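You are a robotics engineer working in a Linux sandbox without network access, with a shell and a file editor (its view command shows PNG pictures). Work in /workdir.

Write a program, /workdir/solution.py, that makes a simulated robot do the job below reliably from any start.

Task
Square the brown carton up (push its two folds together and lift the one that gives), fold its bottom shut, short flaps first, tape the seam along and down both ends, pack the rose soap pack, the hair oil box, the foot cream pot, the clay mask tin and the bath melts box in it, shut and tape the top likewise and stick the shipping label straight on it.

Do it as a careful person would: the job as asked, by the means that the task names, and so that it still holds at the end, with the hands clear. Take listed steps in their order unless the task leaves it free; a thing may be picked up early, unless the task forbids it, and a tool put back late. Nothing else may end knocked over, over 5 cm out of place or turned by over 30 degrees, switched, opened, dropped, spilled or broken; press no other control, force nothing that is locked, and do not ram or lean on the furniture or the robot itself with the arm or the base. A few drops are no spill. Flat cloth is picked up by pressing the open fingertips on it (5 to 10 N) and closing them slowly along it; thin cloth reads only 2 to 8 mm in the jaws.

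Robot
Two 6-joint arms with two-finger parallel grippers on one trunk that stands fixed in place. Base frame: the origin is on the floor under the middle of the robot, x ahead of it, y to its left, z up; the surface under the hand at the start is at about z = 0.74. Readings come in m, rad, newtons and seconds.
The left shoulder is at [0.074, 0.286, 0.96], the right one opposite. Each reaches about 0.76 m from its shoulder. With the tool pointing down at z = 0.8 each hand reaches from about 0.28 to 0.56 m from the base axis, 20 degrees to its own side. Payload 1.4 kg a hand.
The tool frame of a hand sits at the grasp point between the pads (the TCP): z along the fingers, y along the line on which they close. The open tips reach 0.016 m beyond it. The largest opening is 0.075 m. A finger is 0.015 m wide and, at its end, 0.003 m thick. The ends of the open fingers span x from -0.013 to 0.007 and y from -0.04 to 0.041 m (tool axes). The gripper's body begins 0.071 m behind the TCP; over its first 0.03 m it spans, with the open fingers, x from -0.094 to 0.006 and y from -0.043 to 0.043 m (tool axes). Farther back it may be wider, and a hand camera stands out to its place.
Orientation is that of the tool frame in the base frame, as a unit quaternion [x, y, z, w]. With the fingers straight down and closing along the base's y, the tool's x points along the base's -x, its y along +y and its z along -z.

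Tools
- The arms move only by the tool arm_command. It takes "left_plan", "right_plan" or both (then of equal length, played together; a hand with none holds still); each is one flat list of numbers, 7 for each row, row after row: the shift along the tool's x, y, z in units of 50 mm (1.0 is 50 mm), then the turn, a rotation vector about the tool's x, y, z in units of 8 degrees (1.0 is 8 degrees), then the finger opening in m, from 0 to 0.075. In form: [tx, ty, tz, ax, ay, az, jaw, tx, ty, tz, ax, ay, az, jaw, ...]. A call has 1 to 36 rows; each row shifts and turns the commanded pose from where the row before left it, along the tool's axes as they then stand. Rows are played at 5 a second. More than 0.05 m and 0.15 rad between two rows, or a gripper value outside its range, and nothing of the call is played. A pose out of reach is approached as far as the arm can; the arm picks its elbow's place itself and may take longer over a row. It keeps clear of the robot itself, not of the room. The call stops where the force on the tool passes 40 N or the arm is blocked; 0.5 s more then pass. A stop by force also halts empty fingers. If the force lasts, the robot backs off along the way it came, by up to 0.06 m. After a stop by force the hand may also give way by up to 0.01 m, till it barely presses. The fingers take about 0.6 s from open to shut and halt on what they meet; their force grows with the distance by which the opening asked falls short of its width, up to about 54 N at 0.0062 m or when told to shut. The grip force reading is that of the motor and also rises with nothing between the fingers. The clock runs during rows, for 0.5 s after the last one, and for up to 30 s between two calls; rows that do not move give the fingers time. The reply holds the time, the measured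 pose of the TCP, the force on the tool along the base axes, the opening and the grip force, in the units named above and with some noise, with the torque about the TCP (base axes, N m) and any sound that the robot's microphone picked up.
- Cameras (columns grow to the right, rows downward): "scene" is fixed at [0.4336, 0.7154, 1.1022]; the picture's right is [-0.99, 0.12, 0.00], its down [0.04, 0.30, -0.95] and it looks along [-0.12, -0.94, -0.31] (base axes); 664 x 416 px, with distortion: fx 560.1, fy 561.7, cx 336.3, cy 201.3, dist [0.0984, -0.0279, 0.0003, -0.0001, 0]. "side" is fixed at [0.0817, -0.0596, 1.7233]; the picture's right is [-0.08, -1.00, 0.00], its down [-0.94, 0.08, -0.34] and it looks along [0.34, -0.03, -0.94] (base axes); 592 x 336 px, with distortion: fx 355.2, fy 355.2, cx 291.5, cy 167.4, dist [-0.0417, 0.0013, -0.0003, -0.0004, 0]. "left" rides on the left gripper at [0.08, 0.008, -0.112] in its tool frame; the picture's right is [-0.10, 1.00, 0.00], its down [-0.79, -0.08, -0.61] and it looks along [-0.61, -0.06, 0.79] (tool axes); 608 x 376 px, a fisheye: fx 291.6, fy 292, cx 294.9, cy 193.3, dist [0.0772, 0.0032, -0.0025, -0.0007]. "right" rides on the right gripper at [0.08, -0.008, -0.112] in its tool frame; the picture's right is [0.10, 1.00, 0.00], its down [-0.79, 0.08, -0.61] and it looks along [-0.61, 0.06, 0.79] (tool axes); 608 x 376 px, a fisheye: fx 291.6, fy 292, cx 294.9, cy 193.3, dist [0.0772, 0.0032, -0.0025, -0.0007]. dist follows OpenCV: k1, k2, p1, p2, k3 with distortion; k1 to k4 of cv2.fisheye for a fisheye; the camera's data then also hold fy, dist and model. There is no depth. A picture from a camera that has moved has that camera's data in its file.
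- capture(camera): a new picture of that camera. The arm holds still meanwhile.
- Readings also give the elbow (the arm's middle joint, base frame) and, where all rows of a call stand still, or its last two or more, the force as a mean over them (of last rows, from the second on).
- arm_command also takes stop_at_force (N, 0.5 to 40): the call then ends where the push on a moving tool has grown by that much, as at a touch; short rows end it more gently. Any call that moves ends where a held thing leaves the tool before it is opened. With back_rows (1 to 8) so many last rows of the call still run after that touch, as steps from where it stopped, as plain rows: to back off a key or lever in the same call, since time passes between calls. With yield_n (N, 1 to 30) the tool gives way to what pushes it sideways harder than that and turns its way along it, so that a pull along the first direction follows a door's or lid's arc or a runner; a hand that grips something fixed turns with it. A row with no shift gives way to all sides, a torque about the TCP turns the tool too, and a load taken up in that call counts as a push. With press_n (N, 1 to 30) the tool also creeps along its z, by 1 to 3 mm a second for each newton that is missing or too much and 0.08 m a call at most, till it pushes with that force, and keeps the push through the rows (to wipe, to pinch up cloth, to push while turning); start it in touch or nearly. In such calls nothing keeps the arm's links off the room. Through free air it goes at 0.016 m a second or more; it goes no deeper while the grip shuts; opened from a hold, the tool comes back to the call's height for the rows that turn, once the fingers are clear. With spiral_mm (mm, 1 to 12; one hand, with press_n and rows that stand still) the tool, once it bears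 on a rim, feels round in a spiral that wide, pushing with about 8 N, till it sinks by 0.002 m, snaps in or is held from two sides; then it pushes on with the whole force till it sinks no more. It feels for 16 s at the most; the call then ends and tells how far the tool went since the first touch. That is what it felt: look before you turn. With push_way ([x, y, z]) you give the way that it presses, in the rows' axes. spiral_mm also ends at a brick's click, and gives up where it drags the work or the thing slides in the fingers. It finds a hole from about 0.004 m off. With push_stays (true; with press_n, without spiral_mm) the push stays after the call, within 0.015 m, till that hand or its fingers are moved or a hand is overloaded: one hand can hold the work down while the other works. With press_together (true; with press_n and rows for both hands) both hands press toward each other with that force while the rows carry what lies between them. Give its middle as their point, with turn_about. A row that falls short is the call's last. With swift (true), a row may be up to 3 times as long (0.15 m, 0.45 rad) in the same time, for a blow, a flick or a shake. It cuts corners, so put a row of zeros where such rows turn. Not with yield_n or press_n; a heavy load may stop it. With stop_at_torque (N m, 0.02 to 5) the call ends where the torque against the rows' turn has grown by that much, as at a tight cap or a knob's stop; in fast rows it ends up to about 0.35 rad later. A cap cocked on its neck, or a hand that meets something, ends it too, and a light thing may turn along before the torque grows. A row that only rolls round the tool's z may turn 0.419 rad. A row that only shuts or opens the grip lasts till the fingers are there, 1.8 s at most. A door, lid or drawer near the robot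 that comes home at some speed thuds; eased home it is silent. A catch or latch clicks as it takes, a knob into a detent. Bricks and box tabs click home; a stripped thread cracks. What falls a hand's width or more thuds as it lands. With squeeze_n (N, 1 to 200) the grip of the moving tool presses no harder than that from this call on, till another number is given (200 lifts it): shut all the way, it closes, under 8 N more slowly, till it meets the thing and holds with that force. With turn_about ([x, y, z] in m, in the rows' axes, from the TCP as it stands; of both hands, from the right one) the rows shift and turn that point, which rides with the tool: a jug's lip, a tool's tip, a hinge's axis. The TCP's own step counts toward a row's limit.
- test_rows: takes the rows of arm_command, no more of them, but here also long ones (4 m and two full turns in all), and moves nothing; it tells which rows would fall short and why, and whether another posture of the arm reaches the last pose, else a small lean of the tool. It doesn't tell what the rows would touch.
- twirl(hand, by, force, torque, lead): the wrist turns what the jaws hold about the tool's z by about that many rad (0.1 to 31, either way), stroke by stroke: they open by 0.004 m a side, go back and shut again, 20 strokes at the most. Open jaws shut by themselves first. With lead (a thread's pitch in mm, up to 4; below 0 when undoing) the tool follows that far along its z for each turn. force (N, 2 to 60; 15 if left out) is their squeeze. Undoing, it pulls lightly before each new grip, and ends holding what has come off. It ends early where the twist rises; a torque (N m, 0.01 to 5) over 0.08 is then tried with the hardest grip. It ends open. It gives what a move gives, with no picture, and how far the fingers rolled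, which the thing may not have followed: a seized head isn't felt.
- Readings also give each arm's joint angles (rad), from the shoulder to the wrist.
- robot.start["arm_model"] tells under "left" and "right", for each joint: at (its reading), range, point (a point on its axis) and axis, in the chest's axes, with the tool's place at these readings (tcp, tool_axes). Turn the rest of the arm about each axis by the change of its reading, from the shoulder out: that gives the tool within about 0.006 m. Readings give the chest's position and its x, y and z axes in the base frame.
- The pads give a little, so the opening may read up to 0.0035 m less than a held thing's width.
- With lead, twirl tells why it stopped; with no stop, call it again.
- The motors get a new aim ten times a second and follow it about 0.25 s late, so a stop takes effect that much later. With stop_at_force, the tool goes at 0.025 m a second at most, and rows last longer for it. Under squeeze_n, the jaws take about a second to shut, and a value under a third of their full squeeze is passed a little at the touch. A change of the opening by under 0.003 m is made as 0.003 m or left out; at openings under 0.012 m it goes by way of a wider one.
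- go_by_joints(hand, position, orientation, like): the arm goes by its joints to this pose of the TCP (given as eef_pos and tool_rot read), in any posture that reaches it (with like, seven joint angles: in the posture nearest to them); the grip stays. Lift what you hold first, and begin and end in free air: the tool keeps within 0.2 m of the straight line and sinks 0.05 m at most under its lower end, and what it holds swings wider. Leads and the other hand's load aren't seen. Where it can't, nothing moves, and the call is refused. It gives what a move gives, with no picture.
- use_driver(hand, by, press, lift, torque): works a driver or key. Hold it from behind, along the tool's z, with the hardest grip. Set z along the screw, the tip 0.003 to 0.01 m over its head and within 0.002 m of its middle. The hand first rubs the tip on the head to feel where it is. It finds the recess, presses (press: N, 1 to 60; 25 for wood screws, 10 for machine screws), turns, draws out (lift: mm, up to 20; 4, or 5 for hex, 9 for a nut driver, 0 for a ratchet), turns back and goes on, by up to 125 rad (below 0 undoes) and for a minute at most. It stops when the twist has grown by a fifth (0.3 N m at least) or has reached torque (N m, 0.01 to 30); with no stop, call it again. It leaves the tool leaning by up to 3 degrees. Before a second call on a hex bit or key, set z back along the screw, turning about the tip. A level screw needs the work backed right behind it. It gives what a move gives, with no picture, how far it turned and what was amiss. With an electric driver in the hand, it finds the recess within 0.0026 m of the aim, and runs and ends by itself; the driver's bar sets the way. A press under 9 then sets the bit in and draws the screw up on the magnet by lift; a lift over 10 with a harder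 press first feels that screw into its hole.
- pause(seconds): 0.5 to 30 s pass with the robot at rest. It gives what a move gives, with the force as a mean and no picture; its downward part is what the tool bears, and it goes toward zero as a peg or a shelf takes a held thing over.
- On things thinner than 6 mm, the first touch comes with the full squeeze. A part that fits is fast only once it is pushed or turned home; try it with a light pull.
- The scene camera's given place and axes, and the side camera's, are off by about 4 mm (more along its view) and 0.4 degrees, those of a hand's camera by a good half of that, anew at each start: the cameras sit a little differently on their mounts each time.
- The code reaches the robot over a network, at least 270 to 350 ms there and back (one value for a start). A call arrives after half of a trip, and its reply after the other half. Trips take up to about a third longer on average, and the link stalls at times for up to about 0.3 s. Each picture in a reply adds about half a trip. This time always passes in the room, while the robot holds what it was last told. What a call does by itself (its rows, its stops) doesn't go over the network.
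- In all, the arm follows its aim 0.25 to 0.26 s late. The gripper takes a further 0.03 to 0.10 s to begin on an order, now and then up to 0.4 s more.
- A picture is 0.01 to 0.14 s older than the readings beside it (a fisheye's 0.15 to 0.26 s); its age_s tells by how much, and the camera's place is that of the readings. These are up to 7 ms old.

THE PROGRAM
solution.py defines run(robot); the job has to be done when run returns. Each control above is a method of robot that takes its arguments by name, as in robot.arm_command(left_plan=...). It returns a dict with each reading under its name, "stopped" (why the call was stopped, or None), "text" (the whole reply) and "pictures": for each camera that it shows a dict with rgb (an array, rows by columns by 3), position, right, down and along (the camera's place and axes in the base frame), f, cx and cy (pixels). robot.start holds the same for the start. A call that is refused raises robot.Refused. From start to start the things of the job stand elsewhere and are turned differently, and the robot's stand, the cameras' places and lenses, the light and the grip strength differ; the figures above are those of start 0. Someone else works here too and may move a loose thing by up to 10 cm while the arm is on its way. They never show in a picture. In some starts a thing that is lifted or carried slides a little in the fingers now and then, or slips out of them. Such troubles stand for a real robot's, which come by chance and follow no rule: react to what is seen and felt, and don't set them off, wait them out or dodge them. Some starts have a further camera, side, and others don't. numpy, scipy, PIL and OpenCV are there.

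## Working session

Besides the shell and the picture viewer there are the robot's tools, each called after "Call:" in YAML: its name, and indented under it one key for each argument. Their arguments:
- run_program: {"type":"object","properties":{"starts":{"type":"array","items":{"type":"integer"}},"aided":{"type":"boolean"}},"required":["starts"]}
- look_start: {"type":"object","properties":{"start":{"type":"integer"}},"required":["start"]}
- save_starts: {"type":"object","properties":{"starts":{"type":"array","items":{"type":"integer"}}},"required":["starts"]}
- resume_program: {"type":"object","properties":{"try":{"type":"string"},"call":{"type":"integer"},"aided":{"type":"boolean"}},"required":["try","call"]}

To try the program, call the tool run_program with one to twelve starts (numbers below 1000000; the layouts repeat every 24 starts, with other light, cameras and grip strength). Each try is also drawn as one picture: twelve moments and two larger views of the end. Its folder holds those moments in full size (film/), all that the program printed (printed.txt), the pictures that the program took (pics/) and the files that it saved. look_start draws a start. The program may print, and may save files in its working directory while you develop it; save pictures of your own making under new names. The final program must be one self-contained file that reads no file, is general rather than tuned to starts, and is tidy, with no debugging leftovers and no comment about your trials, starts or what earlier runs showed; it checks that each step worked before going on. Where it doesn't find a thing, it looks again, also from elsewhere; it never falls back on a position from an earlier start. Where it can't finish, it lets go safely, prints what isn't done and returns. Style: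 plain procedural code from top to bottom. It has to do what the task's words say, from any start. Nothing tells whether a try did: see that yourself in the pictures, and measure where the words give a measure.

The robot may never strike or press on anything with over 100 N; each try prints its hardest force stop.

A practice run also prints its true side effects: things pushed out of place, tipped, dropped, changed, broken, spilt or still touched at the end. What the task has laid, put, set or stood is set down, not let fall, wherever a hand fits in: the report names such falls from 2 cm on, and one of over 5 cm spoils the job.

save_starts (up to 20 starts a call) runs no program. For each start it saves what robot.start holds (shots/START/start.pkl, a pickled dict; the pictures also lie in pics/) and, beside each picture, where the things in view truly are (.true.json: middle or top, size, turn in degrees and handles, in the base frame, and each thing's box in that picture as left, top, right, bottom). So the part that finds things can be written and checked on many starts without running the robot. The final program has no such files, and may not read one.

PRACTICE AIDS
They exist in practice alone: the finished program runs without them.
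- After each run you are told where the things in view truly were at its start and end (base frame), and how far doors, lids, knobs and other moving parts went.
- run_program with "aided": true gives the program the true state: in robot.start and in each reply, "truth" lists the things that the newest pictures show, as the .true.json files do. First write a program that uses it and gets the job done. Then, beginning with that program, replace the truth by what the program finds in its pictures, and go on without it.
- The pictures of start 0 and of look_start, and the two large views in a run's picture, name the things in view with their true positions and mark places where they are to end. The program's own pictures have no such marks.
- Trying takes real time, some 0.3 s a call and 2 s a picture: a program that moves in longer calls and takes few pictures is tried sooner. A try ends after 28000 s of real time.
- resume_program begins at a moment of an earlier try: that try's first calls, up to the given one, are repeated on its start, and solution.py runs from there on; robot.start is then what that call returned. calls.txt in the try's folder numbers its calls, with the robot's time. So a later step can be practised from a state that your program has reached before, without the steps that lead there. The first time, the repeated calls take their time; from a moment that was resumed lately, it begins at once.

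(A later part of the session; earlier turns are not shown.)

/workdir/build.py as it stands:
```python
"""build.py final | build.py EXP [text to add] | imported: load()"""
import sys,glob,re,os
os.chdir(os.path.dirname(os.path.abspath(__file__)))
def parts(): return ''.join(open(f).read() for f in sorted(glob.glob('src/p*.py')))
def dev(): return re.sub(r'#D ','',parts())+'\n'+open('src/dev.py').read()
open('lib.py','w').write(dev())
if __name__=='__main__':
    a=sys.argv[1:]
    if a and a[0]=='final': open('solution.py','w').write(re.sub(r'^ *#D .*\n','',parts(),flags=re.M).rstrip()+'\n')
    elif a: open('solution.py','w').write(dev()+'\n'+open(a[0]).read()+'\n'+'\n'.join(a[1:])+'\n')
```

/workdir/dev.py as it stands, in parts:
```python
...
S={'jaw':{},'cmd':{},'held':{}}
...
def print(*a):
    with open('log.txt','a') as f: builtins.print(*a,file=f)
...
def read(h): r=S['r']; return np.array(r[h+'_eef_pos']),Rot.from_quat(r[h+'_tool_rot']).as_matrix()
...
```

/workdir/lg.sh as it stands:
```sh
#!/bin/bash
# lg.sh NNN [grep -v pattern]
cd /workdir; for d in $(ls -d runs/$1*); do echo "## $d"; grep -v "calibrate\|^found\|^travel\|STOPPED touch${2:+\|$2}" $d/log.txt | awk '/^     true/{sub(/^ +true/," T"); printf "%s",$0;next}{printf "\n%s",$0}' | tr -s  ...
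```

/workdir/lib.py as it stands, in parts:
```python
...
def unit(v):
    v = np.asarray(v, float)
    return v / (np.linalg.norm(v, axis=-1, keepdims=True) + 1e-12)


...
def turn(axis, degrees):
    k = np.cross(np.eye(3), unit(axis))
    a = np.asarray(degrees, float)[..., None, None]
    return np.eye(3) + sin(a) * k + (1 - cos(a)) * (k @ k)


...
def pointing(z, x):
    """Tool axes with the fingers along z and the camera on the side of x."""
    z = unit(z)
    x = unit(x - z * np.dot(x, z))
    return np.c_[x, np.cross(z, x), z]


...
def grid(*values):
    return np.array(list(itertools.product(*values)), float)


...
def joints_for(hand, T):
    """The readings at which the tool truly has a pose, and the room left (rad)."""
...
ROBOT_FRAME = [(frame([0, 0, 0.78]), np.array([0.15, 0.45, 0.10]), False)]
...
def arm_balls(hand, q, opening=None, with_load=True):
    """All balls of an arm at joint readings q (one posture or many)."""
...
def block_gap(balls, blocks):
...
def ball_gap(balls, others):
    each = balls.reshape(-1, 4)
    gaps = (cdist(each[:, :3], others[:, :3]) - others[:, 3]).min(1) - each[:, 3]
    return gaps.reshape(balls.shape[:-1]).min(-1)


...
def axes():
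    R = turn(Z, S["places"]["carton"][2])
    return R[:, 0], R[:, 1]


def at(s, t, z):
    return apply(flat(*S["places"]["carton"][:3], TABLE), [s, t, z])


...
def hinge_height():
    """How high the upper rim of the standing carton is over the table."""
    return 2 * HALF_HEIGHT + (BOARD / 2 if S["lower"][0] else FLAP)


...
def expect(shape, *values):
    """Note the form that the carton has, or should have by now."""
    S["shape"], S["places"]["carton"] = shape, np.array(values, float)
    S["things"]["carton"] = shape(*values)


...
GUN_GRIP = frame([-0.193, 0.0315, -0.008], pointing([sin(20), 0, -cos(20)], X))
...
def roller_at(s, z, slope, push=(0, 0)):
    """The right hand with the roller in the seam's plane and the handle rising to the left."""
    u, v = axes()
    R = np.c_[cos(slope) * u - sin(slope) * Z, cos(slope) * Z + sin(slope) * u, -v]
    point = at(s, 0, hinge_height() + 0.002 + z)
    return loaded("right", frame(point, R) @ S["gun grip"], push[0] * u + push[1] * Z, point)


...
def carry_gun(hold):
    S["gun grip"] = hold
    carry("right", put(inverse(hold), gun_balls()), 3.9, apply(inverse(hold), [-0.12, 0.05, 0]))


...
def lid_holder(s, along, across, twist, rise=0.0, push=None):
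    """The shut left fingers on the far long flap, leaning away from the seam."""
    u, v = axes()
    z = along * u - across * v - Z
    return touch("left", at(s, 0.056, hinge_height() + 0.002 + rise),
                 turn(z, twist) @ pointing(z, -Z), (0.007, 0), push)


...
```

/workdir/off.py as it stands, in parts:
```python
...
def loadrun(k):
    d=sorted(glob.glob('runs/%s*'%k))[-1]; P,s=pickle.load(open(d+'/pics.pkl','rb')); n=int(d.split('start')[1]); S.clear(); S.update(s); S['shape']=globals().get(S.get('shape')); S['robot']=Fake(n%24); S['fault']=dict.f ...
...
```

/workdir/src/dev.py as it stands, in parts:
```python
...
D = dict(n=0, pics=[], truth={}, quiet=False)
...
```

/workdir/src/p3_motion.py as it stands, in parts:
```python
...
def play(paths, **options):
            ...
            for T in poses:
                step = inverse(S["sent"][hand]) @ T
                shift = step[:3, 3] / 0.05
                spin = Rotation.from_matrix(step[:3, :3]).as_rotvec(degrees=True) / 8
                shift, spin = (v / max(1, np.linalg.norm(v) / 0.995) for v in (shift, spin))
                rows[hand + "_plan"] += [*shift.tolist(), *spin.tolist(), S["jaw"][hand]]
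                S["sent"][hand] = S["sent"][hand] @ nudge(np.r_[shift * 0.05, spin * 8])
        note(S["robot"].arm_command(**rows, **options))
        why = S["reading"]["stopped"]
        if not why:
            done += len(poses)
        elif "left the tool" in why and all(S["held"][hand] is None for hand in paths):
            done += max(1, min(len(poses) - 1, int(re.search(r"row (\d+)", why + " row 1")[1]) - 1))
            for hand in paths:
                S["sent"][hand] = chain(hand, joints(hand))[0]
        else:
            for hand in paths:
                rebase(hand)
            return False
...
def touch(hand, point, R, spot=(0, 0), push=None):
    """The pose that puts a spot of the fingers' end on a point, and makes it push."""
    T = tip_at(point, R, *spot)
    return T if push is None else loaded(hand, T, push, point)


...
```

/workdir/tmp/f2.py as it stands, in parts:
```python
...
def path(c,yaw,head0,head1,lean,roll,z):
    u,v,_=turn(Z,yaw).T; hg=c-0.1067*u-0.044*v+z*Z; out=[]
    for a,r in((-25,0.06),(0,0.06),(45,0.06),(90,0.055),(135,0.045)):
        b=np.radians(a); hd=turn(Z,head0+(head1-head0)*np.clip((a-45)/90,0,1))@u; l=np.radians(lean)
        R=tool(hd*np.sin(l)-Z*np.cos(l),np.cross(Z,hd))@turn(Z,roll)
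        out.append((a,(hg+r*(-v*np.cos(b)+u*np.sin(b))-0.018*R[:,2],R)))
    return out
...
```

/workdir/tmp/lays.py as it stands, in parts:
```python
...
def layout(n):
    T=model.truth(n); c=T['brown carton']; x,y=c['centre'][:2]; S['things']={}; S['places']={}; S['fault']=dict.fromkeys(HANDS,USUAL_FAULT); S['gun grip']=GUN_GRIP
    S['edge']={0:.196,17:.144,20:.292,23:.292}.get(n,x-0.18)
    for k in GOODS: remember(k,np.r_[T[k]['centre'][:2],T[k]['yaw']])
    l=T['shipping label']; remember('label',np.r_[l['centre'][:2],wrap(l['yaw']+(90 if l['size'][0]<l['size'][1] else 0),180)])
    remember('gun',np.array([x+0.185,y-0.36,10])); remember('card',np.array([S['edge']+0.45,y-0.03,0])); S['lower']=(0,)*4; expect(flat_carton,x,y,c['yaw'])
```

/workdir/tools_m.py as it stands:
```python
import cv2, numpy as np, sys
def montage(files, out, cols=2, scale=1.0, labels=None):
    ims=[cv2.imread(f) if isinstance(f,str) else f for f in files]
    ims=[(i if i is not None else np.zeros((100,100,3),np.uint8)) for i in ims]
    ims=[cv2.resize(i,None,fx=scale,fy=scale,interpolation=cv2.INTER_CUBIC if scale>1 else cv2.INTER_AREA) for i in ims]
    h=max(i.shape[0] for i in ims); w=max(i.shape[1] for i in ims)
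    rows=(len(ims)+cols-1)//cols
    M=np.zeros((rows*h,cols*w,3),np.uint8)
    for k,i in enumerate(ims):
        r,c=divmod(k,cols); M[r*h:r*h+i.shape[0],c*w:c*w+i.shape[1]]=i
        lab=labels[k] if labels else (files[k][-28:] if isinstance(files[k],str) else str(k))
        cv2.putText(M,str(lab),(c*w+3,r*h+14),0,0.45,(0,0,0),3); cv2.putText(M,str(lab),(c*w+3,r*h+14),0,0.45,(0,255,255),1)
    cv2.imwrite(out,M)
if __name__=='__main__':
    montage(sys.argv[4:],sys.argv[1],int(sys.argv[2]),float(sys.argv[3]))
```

```bash
cd /workdir; cat src/p9c_shut.py src/p9d_tape.py src/dev.py exp/r.py
```

```text
# ------------------------------------------------------------ shutting the flaps

NEAR, RIGHT, FAR, LEFT = range(4)


def hinge(k):
    """The middle of an upper flap's hinge, and the way in which it shuts."""
    u, v = axes()
    inward = (v, -u, -v, u)[k]
    out = (HALF_WIDTH, HALF_LENGTH)[k % 2] + BOARD / 2
    return at(0, 0, hinge_height() - 0.004 * (k % 2)) - out * inward, inward


def on_flap(hand, k, angle, reach, R, spot=(0, 0), push=0, aside=0 * X):
    """The fingers' end on the outer face of an upper flap that is folded by an angle."""
    middle, inward = hinge(k)
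    normal = cos(angle) * inward - sin(angle) * Z
    point = middle + aside + reach * (sin(angle) * inward + cos(angle) * Z) - 0.003 * normal
    return reaching(hand, point, R, spot, push * normal)


def from_left(lean):
    u = axes()[0]
    return pointing(sin(lean) * u - cos(lean) * Z, -u)


def from_near(lean):
    v = axes()[1]
    return pointing(sin(lean) * v - cos(lean) * Z, -v)


def right_flap_grip(rise=0.0, shift=0.0):
    return reaching("right", hinge(RIGHT)[0] + (0.042 + rise) * Z + shift * axes()[0], from_near(24))


def left_folder(angle, reach, push=0):
    lean, x = np.interp(angle, [30, 90], [45, 31]), np.interp(angle, [22, 67], [-0.008, 0.007])
    return on_flap("left", LEFT, angle, reach, from_left(lean), (x, 0), push)


def right_folder(angle, reach, push=0):
    return on_flap("right", RIGHT, angle, reach, from_near(10), (0, 0), push, 0.005 * axes()[1])


def wall_stop(gap, rise=0.0, push=0):
    """The left fingertips against the left wall."""
    point = at(-HALF_LENGTH - BOARD - gap, 0, hinge_height() - 0.016 + rise)
    return reaching("left", point, from_left(48), (-0.008, 0), push * axes()[0])


def long_flap_grip(k, angle, back=0.0):
    rise = 90 + (angle if k == NEAR else -angle)
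    return flap_grip(hinge(k)[0], S["places"]["carton"][2], rise, 15, -0.095, 0.047, back)


def across_short_flaps(rise=0.0, t=-0.008, s=-0.055, out=20):
    """The right fingers lying over both short flaps."""
    u = axes()[0]
    R = turn(u, out) @ pointing(-sin(35) * u - cos(35) * Z, -u)
    t -= 0.5 * rise * np.tan(np.radians(out))
    return touch("right", at(s, t, hinge_height() - 0.002 + rise), R, (-0.008, 0))


def presser(k, rise, push=0):
    """The shut right fingers over a long flap."""
    point = at(0.02, 0.032 if k == FAR else -0.032, hinge_height() + 0.003 + rise)
    return reaching("right", point, from_near(12), push=-push * Z)


def astride_seam(rise, down=0, along=0, s=-0.08):
    """The open left fingertips on both long flaps."""
    point = at(s, 0, hinge_height() + 0.002 + rise)
    return reaching("left", point, from_left(55), (0.007, 0), along * axes()[0] - down * Z)


def flap_angles():
    return S["places"]["carton"][4:]


def see_flaps(hands, **ranges):
    """Look at the carton after some flaps were folded to within ranges of angles."""
    values = S["places"]["carton"].copy()
    scan = [(4 + WALLS.index(name), range(low, high + 1, 8)) for name, (low, high) in ranges.items()]
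    for k, choices in scan:
        values[k] = np.median(choices)
    expect(standing, *values)
    see_carton(*hands, scan=scan)


def fold_short_flaps():
    u = axes()[0]
    S["jaw"]["left"] = 0.0
    travel("left", left_folder(-25, 0.11), 0.0, exact=False)
    move(left=left_folder(-18, 0.062))
    move(left=[left_folder(angle, 0.06) for angle in range(0, 91, 15)], step=0.015)
    #D show("left 90"); tru()
    move(left=[left_folder(90, 0.05), left_folder(105, 0.05, 3)], step=0.015)
    #D show("left 105"); tru()
    move(left=[left_folder(45, 0.07), left_folder(0, 0.085), wall_stop(0.03, 0.07)])
    grip("right", 0.03)
    move(right=right_flap_grip(0.07))
    see_flaps(HANDS, left=(35, 75))
    S["jaw"].update(left=0.05, right=0.0)
    move([wall_stop(0.02, 0.03), wall_stop(0.008)], [right_folder(-25, 0.11), right_folder(-22, 0.065)])
    settle(*HANDS)
    arc = ((-5, 0), (0, 1), (15, 4), (30, 5), (45, 5), (60, 5), (75, 5), (90, 4))
    move([wall_stop(0, 0, push * cos(angle)) for angle, push in arc],
         [right_folder(angle, 0.06, push) for angle, push in arc], step=0.015)
    #D show("right 90"); tru()
    S["jaw"]["left"] = 0.0
    move(left=[wall_stop(0.02), wall_stop(0.02, 0.06), left_folder(40, 0.075)])
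    move([left_folder(angle, 0.05, 4) for angle in (90, 105, 122)],
         [right_folder(angle, 0.05, 4) for angle in (90, 105, 125)], step=0.015)
    #D show("deep"); tru()
    wait(10)
    move([left_folder(90, 0.05), left_folder(45, 0.07), left_folder(5, 0.12)],
         [right_folder(90, 0.05), right_folder(45, 0.08), right_folder(25, 0.13)])
    see_flaps(HANDS, left=(45, 85), right=(45, 85))


def press_down(k):
    """The right hand takes a half shut long flap over from the left one and shuts it."""
    go("right", presser(k, 0.045))
    move(right=presser(k, 0.024, 4), step=0.01)
    #D show("taken"); tru()
    grip("left", 0.01)
    move(left=long_flap_grip(k, 62, 0.06))
    #D show("let go"); tru()
    move(right=presser(k, 0, 10), step=0.01)
    #D show("down"); tru()


def fold_long_flaps():
    travel("left", long_flap_grip(FAR, 0, 0.07), 0.04, exact=False)
    go("left", long_flap_grip(FAR, flap_angles()[FAR]))
    grip("left", 0.0)
    #D show("far pinch"); tru()
    move(left=long_flap_grip(FAR, -8))
    travel("right", across_short_flaps(0.09, s=-0.025), 0.0, exact=False)
    go("right", across_short_flaps(0.05))
    move(right=across_short_flaps(), step=0.015)
    settle("right")
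    #D show("chord"); tru()
    move(left=long_flap_grip(FAR, 45))
    #D show("45"); tru()
    move(right=[across_short_flaps(0.03, -0.012), across_short_flaps(0.095, -0.012, -0.035, 35)])
    move(left=long_flap_grip(FAR, 62))
    #D show("62"); tru()
    move(right=presser(FAR, 0.08))
    press_down(FAR)
    see_flaps(("left",), far=(90, 90), left=(90, 90), right=(90, 90))
    S["jaw"]["left"] = 0.04
    move(left=long_flap_grip(NEAR, 0, 0.07))
    go("left", long_flap_grip(NEAR, flap_angles()[NEAR]))
    grip("left", 0.0)
    #D show("near pinch"); tru()
    move(left=[long_flap_grip(NEAR, angle) for angle in (15, 30, 45, 62)])
    #D show("62"); tru()
    move(right=[presser(FAR, 0.075), presser(NEAR, 0.075)])
    press_down(NEAR)
    wait(5)
    move(right=presser(NEAR, 0.1))
    see_flaps(HANDS, near=(35, 67), far=(35, 67))


def hold_seam():
    travel("left", astride_seam(0.065, s=-0.1), 0.05, exact=False)
    go("left", astride_seam(0.055))
    move(left=astride_seam(0, 18), step=0.012)
    #D show("astride"); tru()
    see_flaps(HANDS, near=(90, 90), far=(90, 90))


def grip_right_flap():
    approach(lambda: {"right": right_flap_grip(0.07)}, 0.05)
    go("right", right_flap_grip())
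    grip("right", 0.0)
    #D show("right pinch"); tru()


def square_by_flaps():
    """With the far flap in the left hand, bring the right wall to a right angle."""
    x, y, yaw, shear, *upper = S["places"]["carton"]
    skew = HALF_WIDTH * cos(shear)
    expect(standing, *at(skew, 0, 0)[:2], yaw, 90, *upper)
    move(right=right_flap_grip(0, 0.7 * skew), step=0.008)
    go("right", right_flap_grip())
    #D show("squared"); tru()
    grip("left", 0.03)
    slide("left", -0.08 * S["aim"]["left"][:3, 2])


# ----------------------------------------------------------------------- taping
# The gun's frame lies in its roller: x points away from the handle and y to the roll's side.

GUN_GRIP = frame([-0.193, 0.0315, -0.008], pointing([sin(20), 0, -cos(20)], X))
ROLLER = 0.012


def gun_balls():
    return np.vstack([rod((-0.175, 0.0315, 0), (-0.28, 0.0315, 0), 0.018),
                      rod((0, 0, -0.018), (0, 0, 0.018), 0.012),
                      *[np.vstack([rod((-0.02, 0.015, z), (-0.06, 0.03, z), 0.02),
                                   np.c_[ring(-0.103, 0.06, z, 0.035, 0.035), np.full(10, 0.02)]])
                        for z in (-0.01, 0.01)]])


def roller_at(s, z, slope, push=(0, 0)):
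    """The right hand with the roller in the seam's plane and the handle rising to the left."""
    u, v = axes()
    R = np.c_[cos(slope) * u - sin(slope) * Z, cos(slope) * Z + sin(slope) * u, -v]
    point = at(s, 0, hinge_height() + 0.002 + z)
    return loaded("right", frame(point, R) @ S["gun grip"], push[0] * u + push[1] * Z, point)


def roller_place():
    """Where the roller is: s, t and its height over the lid."""
    lid = flat(*S["places"]["carton"][:3], TABLE + hinge_height() + 0.002)
    return (inverse(lid) @ pose("right") @ inverse(S["gun grip"]))[:3, 3]


def handle_grip(place, over, rise=0.0):
    """The right hand on the lying gun's handle, for work with its camera over the roll."""
    T = flat(*place, GUN_HEIGHT + rise) @ GUN_GRIP
    if over:
        return T
    return reaching("right", apply(T, 0.016 * Z), T[:3, :3] @ turn(Z, 180))


def swung(place, angle, pull=0.0):
    """The gun's place when it is turned about its roll and pulled toward the robot."""
    T = turned(flat(*place), apply(flat(*place), [-0.103, 0.06, 0]), Z, angle)
    return np.r_[T[:2, 3] - [pull, 0], place[2] + angle]


def grip_gun(over):
    for _ in range(3):
        approach(lambda: {"right": handle_grip(S["places"]["gun"], over, 0.09)}, 0.06, "gun")
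        go("right", handle_grip(S["places"]["gun"], over))
        grip("right", 0.0)
        if 0.017 < width("right") < 0.026:
            return
        let_gun_go()
    raise Failed("the tape gun cannot be gripped")


def let_gun_go():
    carry("right")
    grip("right", 0.06)
    slide("right", 0.05 * Z - 0.04 * S["aim"]["right"][:3, 2])


def shift_gun(goal):
    """Slide the gun over the table to another place."""
    grip_gun(False)
    go("right", flat(*goal, 0.001) @ inverse(flat(*S["places"]["gun"])) @ S["aim"]["right"], step=0.012)
    remember("gun", goal)
    let_gun_go()


def ready_gun():
    """Turn the gun so that the wrist can take it the right way round."""
    def taking(*how):
        return [handle_grip(swung(S["places"]["gun"], *how), True, rise) for rise in (0, 0.12)]

    look_at("right", apply(flat(*S["places"]["gun"], TABLE), [-0.13, 0.04, 0]))
    see_thing("gun", "right")
    S.setdefault("gun's own place", S["places"]["gun"])
    options = sorted(grid(range(0, 61, 5), [0, 0.03, 0.06]), key=lambda how: how @ [1, 300])
    how, _ = choose("right", taking, options, 0.06, ("gun", "table", "arm"), 0.006)
    if any(how):
        shift_gun(swung(S["places"]["gun"], *np.add(how, [3, 0])))


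def carry_gun(hold):
    S["gun grip"] = hold
    carry("right", put(inverse(hold), gun_balls()), 3.9, apply(inverse(hold), [-0.12, 0.05, 0]))


def see_gun_in_hand():
    """Find how the gun sits in the fingers. Tells whether it is still there."""
    def shape(*slip):
        middle = frame(GUN_GRIP[:3, 3])
        T = pose("right") @ inverse(GUN_GRIP) @ middle @ nudge(np.array(slip)) @ inverse(middle)
        return moved(T @ frame(-GUN_HEIGHT * Z), gun_blocks(0, 0, 0))

    S["held"]["right"] = None
    pics = snaps(*HANDS)
    slip, share = max((fit(pics, shape, [0, 0, 0, 0, droop, 0], [0.008, 0.001, 0.005, 1.5, 6, 1.5],
                           all_but(), (12, 8, 5, 3, 2.5))[:2] for droop in (0, 8, -8)),
                      key=lambda each: each[1])
    carry_gun(inverse(shape(*slip)[2][0]) @ pose("right"))
    #D log("   in hand", slip, "%.2f" % share)
    return share > 0.25 and width("right") > 0.015


def take_gun():
    grip_gun(True)
    del S["things"]["gun"]
    carry_gun(GUN_GRIP)
    slide("right", 0.1 * Z)
    travel("right", roller_at(0.17, 0.02, 90))
    see_gun_in_hand()


def put_gun_down(place):
    T = flat(*place, GUN_HEIGHT) @ S["gun grip"]
    travel("right", shifted(T, 0.09 * Z))
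    go("right", shifted(T, 0.012 * Z))
    move(right=T, step=0.004)
    carry("right", S["held"]["right"])
    move(right=shifted(T, -0.001 * Z), step=0.004)
    #D show("laid")
    remember("gun", place)
    let_gun_go()


def roll(way, drift):
    """Lead the roller through (s, z, slope, push to the right, push up), making up for its drift."""
    for s, z, slope, *push in way:
        for _ in range(3):
            T = flat(0, 0, S["places"]["carton"][2])
            move(right=shifted(roller_at(s, z, slope, push), apply(T, drift)), step=0.008)
            miss = ([s, 0, z] - roller_place()) * [push[0] == 0, 1, push[1] == 0]
            drift += 0.7 * miss.clip(-0.01, 0.01)
            #D log("   [%d] roll" % D["n"], int(s * 1000), int(z * 1000), "at", *np.round(1000 * roller_place()).astype(int), "drift", *np.round(1000 * drift).astype(int), "F", *np.round(force("right") @ T[:3, :3]).astype(int))
            if any(push) or np.abs(miss).max() < 0.005:
                break


def lid_holder(s, along, across, twist, rise=0.0, push=None):
    """The shut left fingers on the far long flap, leaning away from the seam."""
    u, v = axes()
    z = along * u - across * v - Z
    return touch("left", at(s, 0.056, hinge_height() + 0.002 + rise),
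                 turn(z, twist) @ pointing(z, -Z), (0.007, 0), push)


def choose_holder(way):
    """The way to hold the lid that leaves most room for the gun on its way."""
    poses = np.array([roller_at(*point[:3]) for point in way])
    swept = arm_balls("right", joints_for("right", poses)[0]).reshape(-1, 4)
    options = grid([-0.04, -0.06, -0.085], [0.8, 1.3], [0.7, 1.0, 1.4], [-20, -40])
    q, room = joints_for("left", np.array([lid_holder(*how) for how in options]))
    score = np.minimum(0.1 * room, ball_gap(arm_balls("left", q, 0.0), swept))
    #D log("holder", options[score.clip(max=0.02).argmax()], score.max())
    return options[score.clip(max=0.02).argmax()]


def lay_tape():
    end = HALF_LENGTH + BOARD
    side = end + ROLLER
    drift = np.zeros(3)
    go("right", [roller_at(side + 0.03, -0.02, 97), roller_at(side + 0.015, -0.075, 97)])
    roll([(side + 0.005, -0.075, 97, 0, 0)], drift)
    for z, f in ((-0.075, 4), (-0.06, 5), (-0.045, 6), (-0.03, 7), (-0.015, 7), (-0.004, 6)):
        move(left=astride_seam(0, 22, 0.6 * f))
        roll([(side, z, 97, -f, 0)], drift)
    move(left=astride_seam(0, 20, 1))
    roll([(side - 0.002, -0.002, 97, -1, 0), (side - 0.004, 0.008, 95, -1, 0), (end, 0.012, 91, 0, 0),
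          (end - 0.012, ROLLER, 87, 0, -3), (0.07, ROLLER, 82, 0, -7), (0.02, ROLLER, 78, 0, -7)], drift)
    #D show("half"); gun_truth()
    way = [(-0.02, ROLLER, 68, 0, -7), (-0.055, ROLLER, 56, 0, -6), (-0.08, ROLLER, 47, 0, -5),
           (-0.1, ROLLER, 40, 0, -3), (-side - 0.005, 0.014, 35, 0, 0), (-side - 0.005, -0.004, 33, 0, 0),
           (-side, -0.008, 33, 4, 0), (-side, -0.012, 33, 8, 0), (-side, -0.025, 32, 8, 0),
           (-side, -0.04, 31, 8, 0), (-side, -0.056, 30, 8, 0)]
    how = choose_holder(way)
    move(left=[astride_seam(0.01), astride_seam(0.04, s=-0.095)])
    S["busy"] = ["right"]
    travel("left", lid_holder(*how, 0.035), 0.0)
    move(left=lid_holder(*how, 0, -22 * Z), step=0.01)
    see_carton()
    #D show("held")
    roll(way, drift)
    #D show("down"); gun_truth()
    move(right=[roller_at(-side - 0.02, -0.06, 32), roller_at(-side - 0.06, -0.06, 34)], step=0.01)
    move(left=lid_holder(*how, 0.04))
    S["busy"] = []
    see_carton()
    park("left")


# ---- development aids
import builtins, pickle, os, time, json
np.set_printoptions(precision=3, suppress=True, linewidth=200)
D = dict(n=0, pics=[], truth={}, quiet=False)
def log(*a):
    if D.get('stdout'): builtins.print(*a)
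    elif not D['quiet']:
        with open('log.txt', 'a') as f: builtins.print(*a, file=f)
def show(tag=''):
    log('[%d] %s t=%.0f' % (D['n'], tag, S['reading']['t']), *['| %s %d %d %d F %d %d %d w%.1f' % (h[0], *np.round(pose(h)[:3, 3] * 1000), *np.round(force(h)), width(h) * 1000) for h in HANDS])
def keep_pic(pic):
    pic['n'] = D['n']; pic['truth'] = dict(D['truth']); pic['tag'] = '%d %s' % (D['n'], pic['name'])
    D['pics'].append({k: v for k, v in pic.items() if k not in ('tone', 'free')})
def check_path(hand, q, room):
    if room.min() < 0: log('   UNREACHABLE', hand, np.round(np.degrees(q[room.argmin()])), '%.2f' % room.min())
    g = ball_gap(arm_balls(hand, q[-1:]), arm_balls(OTHER[hand], joints_for(OTHER[hand], S['aim'][OTHER[hand]])[0])).min()
    if g < 0.005: log('   CLOSE arms %.3f' % g)
class Proxy:
    def __init__(s, r): s.r = r; s.start = r.start; s.Refused = r.Refused; s.take(r.start)
    def take(s, r):
        if 'truth' in r:
            if D.get('tn') != D['n'] - 1: D['truth'] = {}
            D['truth'] = {**D['truth'], **{t['name']: t for t in r['truth']}}; D['tn'] = D['n']; D.setdefault('seen', {}).update(D['truth'])
    def __getattr__(s, name):
        def f(**kw):
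            r = getattr(s.r, name)(**kw); D['n'] += 1
            if name == 'capture': s.take(r)
            if r.get('stopped'): log('   [%d] STOPPED' % D['n'], 'touch' if 'as was asked' in r['stopped'] else r['stopped'][:100])
            h = [l[:260] for l in r.get('text', '').splitlines() if name != 'capture' and not l.startswith(('t:', 'left_', 'right_', 'chest', 'stops so', 'stopped'))]
            if h: log('   [%d]' % D['n'], *h)
            return r
        return f
def save_pics():
    pickle.dump((D['pics'], plain()), open('pics.pkl', 'wb'))
def mark(name):
    log('== %s at call %d t=%.0f' % (name, D['n'], S['reading']['t']))
    pickle.dump((plain(), {k: v for k, v in D.items() if k != 'pics'}), open('mark_%s.pkl' % name, 'wb'))
def restore(robot, folder, name):
    s, d = pickle.load(open('%s/mark_%s.pkl' % (folder, name), 'rb')); S.clear(); S.update(s); D.update(d); S['robot'] = Proxy(robot); S.setdefault('busy', []); S.setdefault('weight', dict.fromkeys(HANDS, (0 * Z, Z))); S['shape'] = globals().get(S.get('shape'))
def start_no():
    return int(os.getcwd().split('start')[-1].split('_')[0])
def shear_now(T):
    for k in('right','left','back'):
        if 'brown carton %s wall'%k in T: a=T['brown carton %s wall'%k]['now']; return 180-a if k=='back' else a
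    return 0
def compare(v):
    T=D['truth']; c=T.get('brown carton'); out=''
    if c:
        p=np.array(c['centre'])
        if S['shape'] is standing: p=p+0.07675*turn(Z,c['yaw']+shear_now(T))[:,0]*(1 if not S['lower'][0] else 1)
        out='err %d %d yaw %.1f' % (*np.round((v[:2]-p[:2])*1000), wrap(v[2]-c['yaw'],180))
    return out+' sh %d'%shear_now(T)+angles(T)
def angles(T):
    return ''.join(' %s%s=%d'%(k[13],k[13:].split()[1][0].upper(),t['now']) for k,t in sorted(T.items()) if 'flap' in k and abs(t['now'])>2 and abs(t['now']-90)>1.5)
def tru(cam='scene'):
    S['robot'].capture(camera=cam); T=D['truth']; c=T.get('brown carton',{})
    log('     true',c.get('centre'),c.get('yaw'),'tilt',c.get('tilt'),'sh %d'%shear_now(T)+angles(T))
    return T
def plain(): return {k: getattr(v, '__name__', v) for k, v in S.items() if k != 'robot'}
def compare_thing(name,v):
    t=D['truth'].get({'gun':'teal tape gun','label':'shipping label'}.get(name,name))
    return 'err %d %d yaw %.1f'%(*np.round((v[:2]-t['centre'][:2])*1000),wrap(v[2]-t['yaw'],90)) if t else ''
def gun_truth():
    T=tru(); g=T.get('teal tape gun'); G=pose('right')@inverse(S['gun grip'])
    log('     true stz',*np.round(1000*roller_place()).astype(int))
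def inspect_ends():
    u,v=axes(); z=hinge_height()-0.02
    travel('left',frame(at(-0.15,0,z+0.07),pointing(0.8*u-0.6*Z,-u)),0.075,exact=False); snap('left'); park('left')
    def view(a,b,c): return [frame(at(0.11+a,-b,z+0.06),pointing(-c*u+0.5*v-0.75*Z,u-v))]
    travel('right',view(*choose('right',view,grid([0.06,0.03,0],[0.03,0.08],[0.4,0.2,0]))[0])[0],0.075,exact=False); snap('right'); park('right')
import glob
def run(robot):
    restore(robot, glob.glob('/workdir/runs/%s_start%d' % (FROM, start_no()))[0], MARK)
    try:
        for name, step in STEPS.items(): step(); mark(name)
    except Failed as e: log('FAILED', e)
    finally: save_pics()
```

```bash
cd /workdir; ls runs | tail -8; grep -h "out of reach\|fall short" runs/06[5-8]*/log.txt | cut -c1-400 | head; cat tmp/wh.py; cat tmp/lays.py; cat off.py; cat runs/067_start6/calls.txt | tail -30 | cut -c1-200
```

```text
061_start6
062_start6
063_start6
064_start6
065_start6
066_start6
067_start6
068_start6
FAILED a place is out of reach of the right arm
right hand out of reach, approached as far as the arm can: row 1 (row 1: the arm would meet the other arm; short by 0.006 m and 0.0 rad)
right hand would fall short: row 1, 2, 3 (row 1: the arm would meet the other arm; short by 0.015 m and 0.0 rad; no clear posture reaches the last pose from here; it does with the tool turned by [0.07, -0.157, 0.192] rad about the base axes)
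dict_keys(['stopped', 'text', 'right hand would fall short', 'pictures'])
import sys; sys.path.insert(0,"/workdir/tmp")
from lays import *
D['stdout']=0; D['quiet']=1
def holder(s,t,a,b,roll,rise=0):
    u,v=axes(); z=unit(a*u-b*v-Z); R=turn(z,roll)@pointing(z,-Z)
    return touch('left',at(s,t,hinge_height()+0.002+rise),R,(0.007,0))
side=0.1205
opts=grid([-0.085,-0.06,-0.03],[0.045,0.058],[0.4,0.8,1.3],[0.3,0.6,1.0,1.4],[-40,0,40,80])
res=[]
layout(3); S['things']={}; carry_gun(GUN_GRIP) if S.setdefault('weight',{}) is not None else 0
for x,y,yaw,low in[(0.37,-0.16,-58,0),(0.44,-0.18,-62,0),(0.39,-0.29,-58,0),(0.42,-0.16,-58,1),(0.44,-0.27,-58,1),(0.38,-0.25,-58,1)]:
    S['lower']=(90,)*4 if low else (0,)*4; expect(standing,x,y,yaw,90,90,90,90,90)
    P=np.array([roller_at(*w) for w in[(0.02,.012,78),(-0.02,.012,70),(-0.055,.012,60),(-0.1,.012,48),(-side,0,40),(-side,-0.055,33),(-side-0.05,-0.055,45)]])
    q,room=joints_for('right',P); B=arm_balls('right',q,0.022); print(x,y,yaw,low,'right room',room.round(2),block_gap(B,ROBOT_FRAME).min().round(3))
    H=np.array([holder(*o) for o in opts]); ql,rl=joints_for('left',H); BL=arm_balls('left',ql,0.0)
    res.append(np.c_[rl*0.1,ball_gap(BL,B.reshape(-1,4)),ball_gap(BL,B[3:].reshape(-1,4))])
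res=np.array(res)*1000
for col in(1,2):
  sc=np.minimum(res[:,:,0],res[:,:,col]); print('best each',sc.max(1).round(),[opts[k].tolist() for k in sc.argmax(1)])
  for k in np.argsort(-sc.min(0))[:4]: print(opts[k],res[:,k,0].round(),res[:,k,col].round())
S['lower']=(0,)*4
for x,y,yaw in[(0.44,-0.177,-61),(0.42,-0.17,-58),(0.44,-0.18,-54),(0.44,-0.2,-58),(0.40,-0.16,-66)]:
  expect(standing,x,y,yaw,90,90,90,90,90)
  P=np.array([roller_at(*w) for w in[(0.02,.012,78),(-0.02,.012,70),(-0.055,.012,60),(-0.1,.012,48),(-side,0,40),(-side,-0.055,33),(-side-0.05,-0.055,45),(-side-0.03,-0.03,55)]])
  q,room=joints_for('right',P); B=arm_balls('right',q,0.022)
  ql=joints_for('left',holder(-0.085,0.058,1.3,1.0,-40))[0]; BL=arm_balls('left',ql,0.0)
  G=np.linalg.norm(B[:,:,None,:3]-BL[:,:3],axis=-1)-B[:,:,None,3]-BL[:,3]
  print(x,y,yaw,(G.min((1,2))*1000).round(),np.array(np.unravel_index(G.argmin(),G.shape)),G.shape,len(hand_balls(0)))
import sys; sys.path.insert(0,"/workdir")
from off import *
prep(3)
def layout(n):
    T=model.truth(n); c=T['brown carton']; x,y=c['centre'][:2]; S['things']={}; S['places']={}; S['fault']=dict.fromkeys(HANDS,USUAL_FAULT); S['gun grip']=GUN_GRIP
    S['edge']={0:.196,17:.144,20:.292,23:.292}.get(n,x-0.18)
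    for k in GOODS: remember(k,np.r_[T[k]['centre'][:2],T[k]['yaw']])
    l=T['shipping label']; remember('label',np.r_[l['centre'][:2],wrap(l['yaw']+(90 if l['size'][0]<l['size'][1] else 0),180)])
    remember('gun',np.array([x+0.185,y-0.36,10])); remember('card',np.array([S['edge']+0.45,y-0.03,0])); S['lower']=(0,)*4; expect(flat_carton,x,y,c['yaw'])
import sys,glob; sys.path[:0]=['/workdir','/workdir/tmp']
import lib; from lib import *; from fake import Fake; import model; from tools_m import montage
D['stdout']=1
def loadrun(k):
    d=sorted(glob.glob('runs/%s*'%k))[-1]; P,s=pickle.load(open(d+'/pics.pkl','rb')); n=int(d.split('start')[1]); S.clear(); S.update(s); S['shape']=globals().get(S.get('shape')); S['robot']=Fake(n%24); S['fault']=dict.fromkeys(HANDS,USUAL_FAULT) if k.startswith('045') else S['fault']; return [develop(p) for p in P],n
def overlay(pic,blocks,cover=(),s=1,im=None):
    if im is None: im=cv2.resize(pic['rgb'][:,:,::-1],None,fx=s,fy=s,interpolation=cv2.INTER_CUBIC); e=cv2.resize(cv2.morphologyEx(pic['free'],cv2.MORPH_GRADIENT,np.ones((2,2))),im.shape[1::-1]); im[e>0]=(255,255,0)
    m=edge_marks(pic,blocks,cover)
    for p in (project(pic,mark_points(blocks,m))+0.5)*s-0.5: cv2.circle(im,tuple(np.round(p*8).astype(int).tolist()),10,(0,0,255),-1,cv2.LINE_AA,3)
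    return im
def prep(n):
    P,s=pickle.load(open('tmp/prep%d.pkl'%n,'rb')); S.clear(); S.update(s); S['robot']=Fake(n%24); return P
def crops(pics,c,B,k,w=140,h=110,s=2,cover=()):
    sc=[in_view(p,c+grid([-.04,0,.04],[-.04,.04],[0]))[1].mean()**3/np.linalg.norm(p['eye']-c) for p in pics]; out=[]
    for i in np.argsort(sc)[::-1][:k]:
        p=pics[i]; x,y=project(p,c[None])[0].astype(int); x0=np.clip(x-w,0,p['rgb'].shape[1]-2*w); y0=np.clip(y-h,0,p['rgb'].shape[0]-2*h); out.append(overlay(p,B,cover,s=s)[s*y0:s*(y0+2*h),s*x0:s*(x0+2*w)])
    return out
def ortho(pics,z=TABLE,x=(0.1,0.95),y=(-0.8,0.6),r=0.0025):
    xs=np.arange(x[1],x[0],-r); ys=np.arange(y[1],y[0],-r); P=np.stack([*np.meshgrid(xs,ys,indexing='ij'),np.full((len(xs),len(ys)),z)],-1); st=[]
    for p in pics:
        (a,b),s=in_view(p,P); im=p['rgb'][a,b].astype(np.float32); im[~s]=np.nan; st.append(im)
    import warnings; warnings.simplefilter('ignore'); im=np.nan_to_num(np.nanmedian(st,0))[:,:,::-1].astype(np.uint8).copy()
    for v in np.arange(0.1,1,0.1): cv2.line(im,(0,int((x[1]-v)/r)),(12,int((x[1]-v)/r)),(0,0,255))
    return im
296 522.7 s arm_command
297 523.7 s arm_command
298 525.2 s arm_command
299 526.7 s arm_command
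300 528.1 s arm_command
301 529.8 s arm_command
302 531.4 s arm_command
303 531.7 s capture
304 535.3 s arm_command
305 537.0 s arm_command
306 537.3 s capture
307 537.8 s capture
308 543.2 s arm_command
309 550.0 s arm_command
310 551.0 s arm_command
311 552.0 s arm_command
312 553.3 s arm_command
313 554.3 s arm_command
314 555.3 s arm_command
315 556.5 s arm_command
316 557.9 s arm_command
317 558.9 s arm_command
318 560.3 s arm_command
319 561.9 s arm_command
320 566.8 s arm_command
321 567.1 s capture
322 572.1 s arm_command
323 578.5 s arm_command
324 578.8 s capture
325 582.2 s arm_command
```

```bash
cd /workdir; N=70 ./lg.sh 067 "joints allow"; cat tmp/wl.py; cat sh2.py
```

```text
## runs/067_start6

 [260] roll 125 -75 at 124 1 -78 drift 1 0 2 F 4 4 -3
 [262] roll 120 -75 at 116 2 -75 drift 1 -2 2 F 8 2 -2
 [264] roll 120 -60 at 112 1 -60 drift 1 -3 1 F 4 1 -6
 [266] roll 120 -45 at 109 -1 -45 drift 1 -2 2 F 6 0 -6
 [268] heard: rip
 [268] roll 120 -30 at 105 -1 -30 drift 1 -1 1 F 7 0 -6
 [270] heard: rip
 [270] roll 120 -15 at 104 -2 -13 drift 1 0 0 F 5 0 -6
 [272] roll 120 -4 at 103 0 -4 drift 1 0 0 F 4 -1 -6
 [274] roll 118 -2 at 115 0 -2 drift 1 0 1 F 4 1 -2
 [275] roll 116 8 at 112 6 11 drift 1 -4 -1 F 2 1 -4
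 [276] roll 108 12 at 104 1 14 drift 4 -4 -3 F 3 3 0
 [277] heard: rip
 [277] roll 96 12 at 103 2 13 drift 0 -5 -3 F 3 2 3
 [278] heard: rip
 [278] roll 70 12 at 80 1 13 drift -7 -6 -3 F 2 3 6
 [279] heard: rip
 [279] roll 20 12 at 16 -2 13 drift -4 -5 -3 F 2 3 5
[279] half t=495 | l 395 -101 918 F 0 0 18 w50.4 | r 442 -181 1126 F 4 0 5 w21.8 T [0.367, -0.208, 0.864] -62.0 tilt 90 sh 87 T stz 16 -2 13
holder [ -0.085 1.3 1. -40. ] -0.004607433737300312
 seen [ 0.432 -0.178 -60.384 85.54 90.352 89.757 90.207 86.656] 0.74 err 3 0 yaw 1.6 sh 87
[287] held t=506 | l 439 -56 917 F 1 6 25 w0.0 | r 442 -180 1126 F 2 -1 4 w21.8
 [288] heard: rip, rip
 [288] roll -20 12 at -34 1 14 drift 3 -6 -3 F 1 2 3
 [289] heard: rip, rip
 [289] roll -55 12 at -63 -2 15 drift 9 -5 -3 F 1 0 4
 [290] heard: rip
 [290] roll -80 12 at -76 -7 15 drift 6 0 -3 F 1 -1 5
 [291] heard: rip
 [291] roll -100 12 at -92 -9 16 drift 1 6 -3 F 2 -1 2
 CLOSE arms -0.007
 [292] roll -125 14 at -105 -7 16 drift -6 12 -4 F 3 -3 -1
 CLOSE arms -0.015
 [293] roll -125 14 at -105 -7 16 drift -13 17 -6 F 3 -2 -1
 CLOSE arms -0.022
 [294] roll -125 14 at -105 -7 16 drift -20 22 -8 F 4 -3 -2
 CLOSE arms -0.014
 [295] roll -125 -4 at -105 -7 16 drift -27 27 -15 F 2 -1 0
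 CLOSE arms -0.012
 [296] roll -125 -4 at -105 -7 16 drift -34 32 -22 F 2 -1 0
 CLOSE arms -0.011
 [297] roll -125 -4 at -105 -7 16 drift -41 37 -29 F 2 -1 0
 CLOSE arms -0.003
 [298] roll -120 -8 at -89 -12 17 drift -41 44 -36 F 0 -1 0
 [299] roll -120 -12 at -69 -20 17 drift -41 51 -43 F 0 -1 -2
 [300] roll -120 -25 at -58 -22 16 drift -41 58 -50 F -1 0 3
 [301] roll -120 -40 at -51 -21 14 drift -41 65 -57 F 1 -1 6
 CLOSE arms 0.004
 [302] roll -120 -56 at -45 -22 9 drift -41 72 -64 F 0 0 8
[302] down t=531 | l 438 -57 917 F 0 5 24 w0.0 | r 333 28 992 F 0 0 8 w22.1 T [0.359, -0.212, 0.864] -62.0 tilt 90 sh 87 T stz -45 -22 9
 seen [ 0.425 -0.18 -65.222 87.121 92.528 89.757 90.913 86.664] 0.49 err 2 -5 yaw -0.2 sh 87 bT=2
== taped at call 308 t=543
 [309] heard: rip, snap
[317] laid t=559 | l 238 412 1031 F 1 1 0 w0.0 | r 655 -474 899 F 3 -1 -6 w21.8
== laid at call 319 t=562
choose right view [0.06 0.03 0.4 ] ease 0.037
== seen at call 325 t=582

from wp import *
from lays import layout
for n in range(24):
    r=[]
    for low in (0,1):
        layout(n); w=work_place((0.37,0.42)[low]); S['lower']=(0,)*4; expect(standing,*w,90,0,0,0,0)
        P=filling(S['things']['carton'],6); g=block_gap(np.c_[P,0*P[:,0]],all_but('carton'))
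        if low:
            for k in GOODS: del S['things'][k]
        del S['things']['gun']
        o=scores(*w,low); r.append('%s gap %2d %s'%(w,g*1000,' '.join('%s%d'%(k,v*1000) for k,v in o.items() if v<0.002)))
    print(n,'%-70s'%r[0],r[1])
import sys,pickle,subprocess,numpy as np,os,glob
from tools_m import montage
a=sys.argv[1:]; d=sorted(glob.glob('runs/%s*'%a[0]))[-1] if a[0]!='-' else sorted(glob.glob('runs/*'))[-1]
P=pickle.load(open(d+'/pics.pkl','rb'))[0]; cols=int(a[1]); sc=float(a[2])
if len(a)>3:
    k=a[3].split(','); rng=[[int(v) for v in x.split('-')] for x in k if x[0].isdigit()]; nm=[x for x in k if not x[0].isdigit()]
    P=[p for p in P if (not nm or p['name'] in nm) and (not rng or any(r[0]<=p['n']<=r[-1] for r in rng))]
print(len(P))
montage([np.clip(255*(p['rgb'][:,:,::-1]/255.)**0.85,0,255).astype(np.uint8) for p in P],'tmp/a.png',cols,sc,[p['tag'] for p in P])
```

```bash
cd /workdir; python3 - <<'E'
import re
p='src/p3_motion.py'; s=open(p).read()
s=s.replace('''        why = S["reading"]["stopped"]
        if not why:
''','''        why = S["reading"]["stopped"] or "out of reach" * ("out of reach" in S["reading"]["text"])
        if not why:
''')
open(p,'w').write(s)
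p='src/dev.py'; s=open(p).read()
s=s.replace("'stops so', 'stopped'))]","'stops so', 'stopped')) and 'joints allow' not in l and not l.startswith('heard: rip')]")
open(p,'w').write(s)
E
python3 build.py
cat > tmp/wh2.py <<'E'
import sys; sys.path.insert(0,"/workdir/tmp")
from lays import *
D['stdout']=0; D['quiet']=1
P,n=loadrun('067')
expect(standing,0.432,-0.178,-60.384,90,90,90,90,90)
ql=joints_for('left',lid_holder(-0.085,1.3,1.0,-40))[0]; BL=arm_balls('left',ql,0.0)
for w in[(-0.092,.016,40),(-0.105,.016,37)]:
    q=joints_for('right',roller_at(*w))[0]
    print(w,ball_gap(arm_balls('right',q,0.022),BL),ball_gap(arm_balls('right',q,0.022,False),BL))
def holder(s,t,a,b,roll,rise=0):
    u,v=axes(); z=unit(a*u-b*v-Z); R=turn(z,roll)@pointing(z,-Z)
    return touch('left',at(s,t,hinge_height()+0.002+rise),R,(0.007,0))
side=0.1205
opts=grid([-0.085,-0.05,-0.02,0.02],[0.03,0.056],[0.2,0.5,0.8,1.3],[0,0.3,0.6,1.0,1.4],[-80,-40,0,40,80])
layout(3); S['things']={}; carry_gun(GUN_GRIP)
for slope in (15,24,33):
  res=[]
  for x,y,yaw,low in[(0.37,-0.16,-58,0),(0.44,-0.18,-62,0),(0.39,-0.29,-58,0),(0.42,-0.16,-58,1),(0.44,-0.27,-58,1),(0.38,-0.25,-58,1)]:
    S['lower']=(90,)*4 if low else (0,)*4; expect(standing,x,y,yaw,90,90,90,90,90)
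    P=np.array([roller_at(*w) for w in[(-side,0.014,slope+2),(-side,-0.055,slope)]])
    q,room=joints_for('right',P); B=arm_balls('right',q,0.022); B0=arm_balls('right',q,0.022,False); print(slope,x,y,yaw,low,'right room',room.round(2),block_gap(B,ROBOT_FRAME).min().round(3),(B[...,2]-B[...,3]).min().round(3))
    H=np.array([holder(*o) for o in opts]); ql,rl=joints_for('left',H); BL=arm_balls('left',ql,0.0)
    res.append(np.c_[rl*0.2,ball_gap(BL,B.reshape(-1,4)),ball_gap(BL,B0.reshape(-1,4))-0.02])
  res=np.array(res)*1000
  sc=res.min(2); print('best each',sc.max(1).round(),[opts[k].tolist() for k in sc.argmax(1)])
  for k in np.argsort(-sc.min(0))[:3]: print(opts[k],res[:,k,0].round(),res[:,k,1].round(),res[:,k,2].round())
E
python3 tmp/wh2.py
```

```text
(-0.092, 0.016, 40) 0.033309667486232236 0.033309667486232236
(-0.105, 0.016, 37) 0.02647261712565918 0.02647261712565918
15 0.37 -0.16 -58 0 right room [0.19 0.18] 0.022 0.846
15 0.44 -0.18 -62 0 right room [0.33 0.31] 0.032 0.846
15 0.39 -0.29 -58 0 right room [0.25 0.23] 0.022 0.846
15 0.42 -0.16 -58 1 right room [0.3  0.29] -0.036 0.773
15 0.44 -0.27 -58 1 right room [0.4 0.1] -0.036 0.773
15 0.38 -0.25 -58 1 right room [0.21 0.19] -0.043 0.773
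best each [25. 12. 44. 33. 36. 56.] [[-0.085, 0.056, 1.3, 1.4, 0.0], [-0.085, 0.056, 1.3, 0.6, -40.0], [-0.05, 0.056, 1.3, 1.4, 0.0], [-0.085, 0.056, 1.3, 1.0, -40.0], [-0.05, 0.056, 1.3, 1.0, 0.0], [-0.05, 0.056, 1.3, 1.4, -40.0]]
[ -0.085   0.056   1.3     0.6   -40.   ] [174. 148. 142. 165. 126. 195.] [20. 20. 20. 20. 20. 20.] [27. 12. 27. 27. 27. 27.]
[-0.085  0.056  1.3    1.     0.   ] [138. 122. 139. 130. 123. 158.] [20. 20. 20. 20. 20. 20.] [30.  9. 52. 43. 53. 64.]
[-0.085  0.056  1.3    0.6    0.   ] [184. 163. 163. 174. 158. 205.] [9. 9. 9. 9. 9. 9.] [33. 14. 41. 47. 45. 46.]
24 0.37 -0.16 -58 0 right room [0.26 0.24] 0.032 0.846
24 0.44 -0.18 -62 0 right room [0.4  0.38] 0.032 0.846
24 0.39 -0.29 -58 0 right room [0.33 0.31] 0.032 0.846
24 0.42 -0.16 -58 1 right room [0.37 0.35] 0.004 0.773
24 0.44 -0.27 -58 1 right room [0.49 0.35] 0.005 0.773
24 0.38 -0.25 -58 1 right room [0.29 0.26] -0.026 0.773
best each [ 29. -12.  41.  34.  34.  56.] [[-0.085, 0.056, 1.3, 1.0, -40.0], [-0.085, 0.056, 1.3, 1.0, -80.0], [-0.085, 0.056, 1.3, 1.4, -80.0], [-0.085, 0.056, 1.3, 1.0, -40.0], [-0.085, 0.056, 1.3, 1.0, -40.0], [-0.05, 0.056, 1.3, 1.4, -40.0]]
[ -0.085   0.056   1.3     1.    -80.   ] [126.  66. 101. 120.  63. 144.] [18. -7. 18. 18. 18. 18.] [ 21. -12.  21.  21.  21.  21.]
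[-0.085  0.056  1.3    1.4   40.   ] [ 84.  36. 130.  63. 115. 124.] [-2. -2. -2. -2. -2. -2.] [ 25. -12.  39.  37.  34.  40.]
[ -0.085   0.056   1.3     0.6   -80.   ] [166. 148. 159. 158. 131. 187.] [-14. -14. -14. -14. -14. -14.] [ 6. -8.  6.  5.  6.  5.]
33 0.37 -0.16 -58 0 right room [0.34 0.32] 0.032 0.846
33 0.44 -0.18 -62 0 right room [0.48 0.46] 0.032 0.846
33 0.39 -0.29 -58 0 right room [0.44 0.41] 0.032 0.846
33 0.42 -0.16 -58 1 right room [0.46 0.43] 0.015 0.773
33 0.44 -0.27 -58 1 right room [0.5  0.39] 0.032 0.773
33 0.38 -0.25 -58 1 right room [0.38 0.36] -0.007 0.773
best each [26. -9. 40. 24. 34. 52.] [[-0.085, 0.056, 1.3, 1.4, -40.0], [-0.085, 0.056, 1.3, 0.6, -80.0], [-0.085, 0.056, 1.3, 1.4, -80.0], [-0.085, 0.056, 1.3, 1.4, -40.0], [-0.085, 0.056, 1.3, 1.0, -40.0], [-0.05, 0.056, 1.3, 1.4, -40.0]]
[ -0.085   0.056   1.3     0.6   -80.   ] [166. 148. 159. 158. 131. 187.] [-8. -8. -8. -8. -8. -8.] [-9. -9. -9. -9. -9. -9.]
[-0.085  0.056  1.3    1.4   40.   ] [ 84.  36. 130.  63. 115. 124.] [-3. -8. -3. -3. -3. -3.] [18. -9. 33. 18. 31. 33.]
[ -0.085   0.056   1.3     1.    -80.   ] [126.  66. 101. 120.  63. 144.] [22. -1. 22. 22. 22. 22.] [14. -9. 14. 14. 14. 14.]
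```

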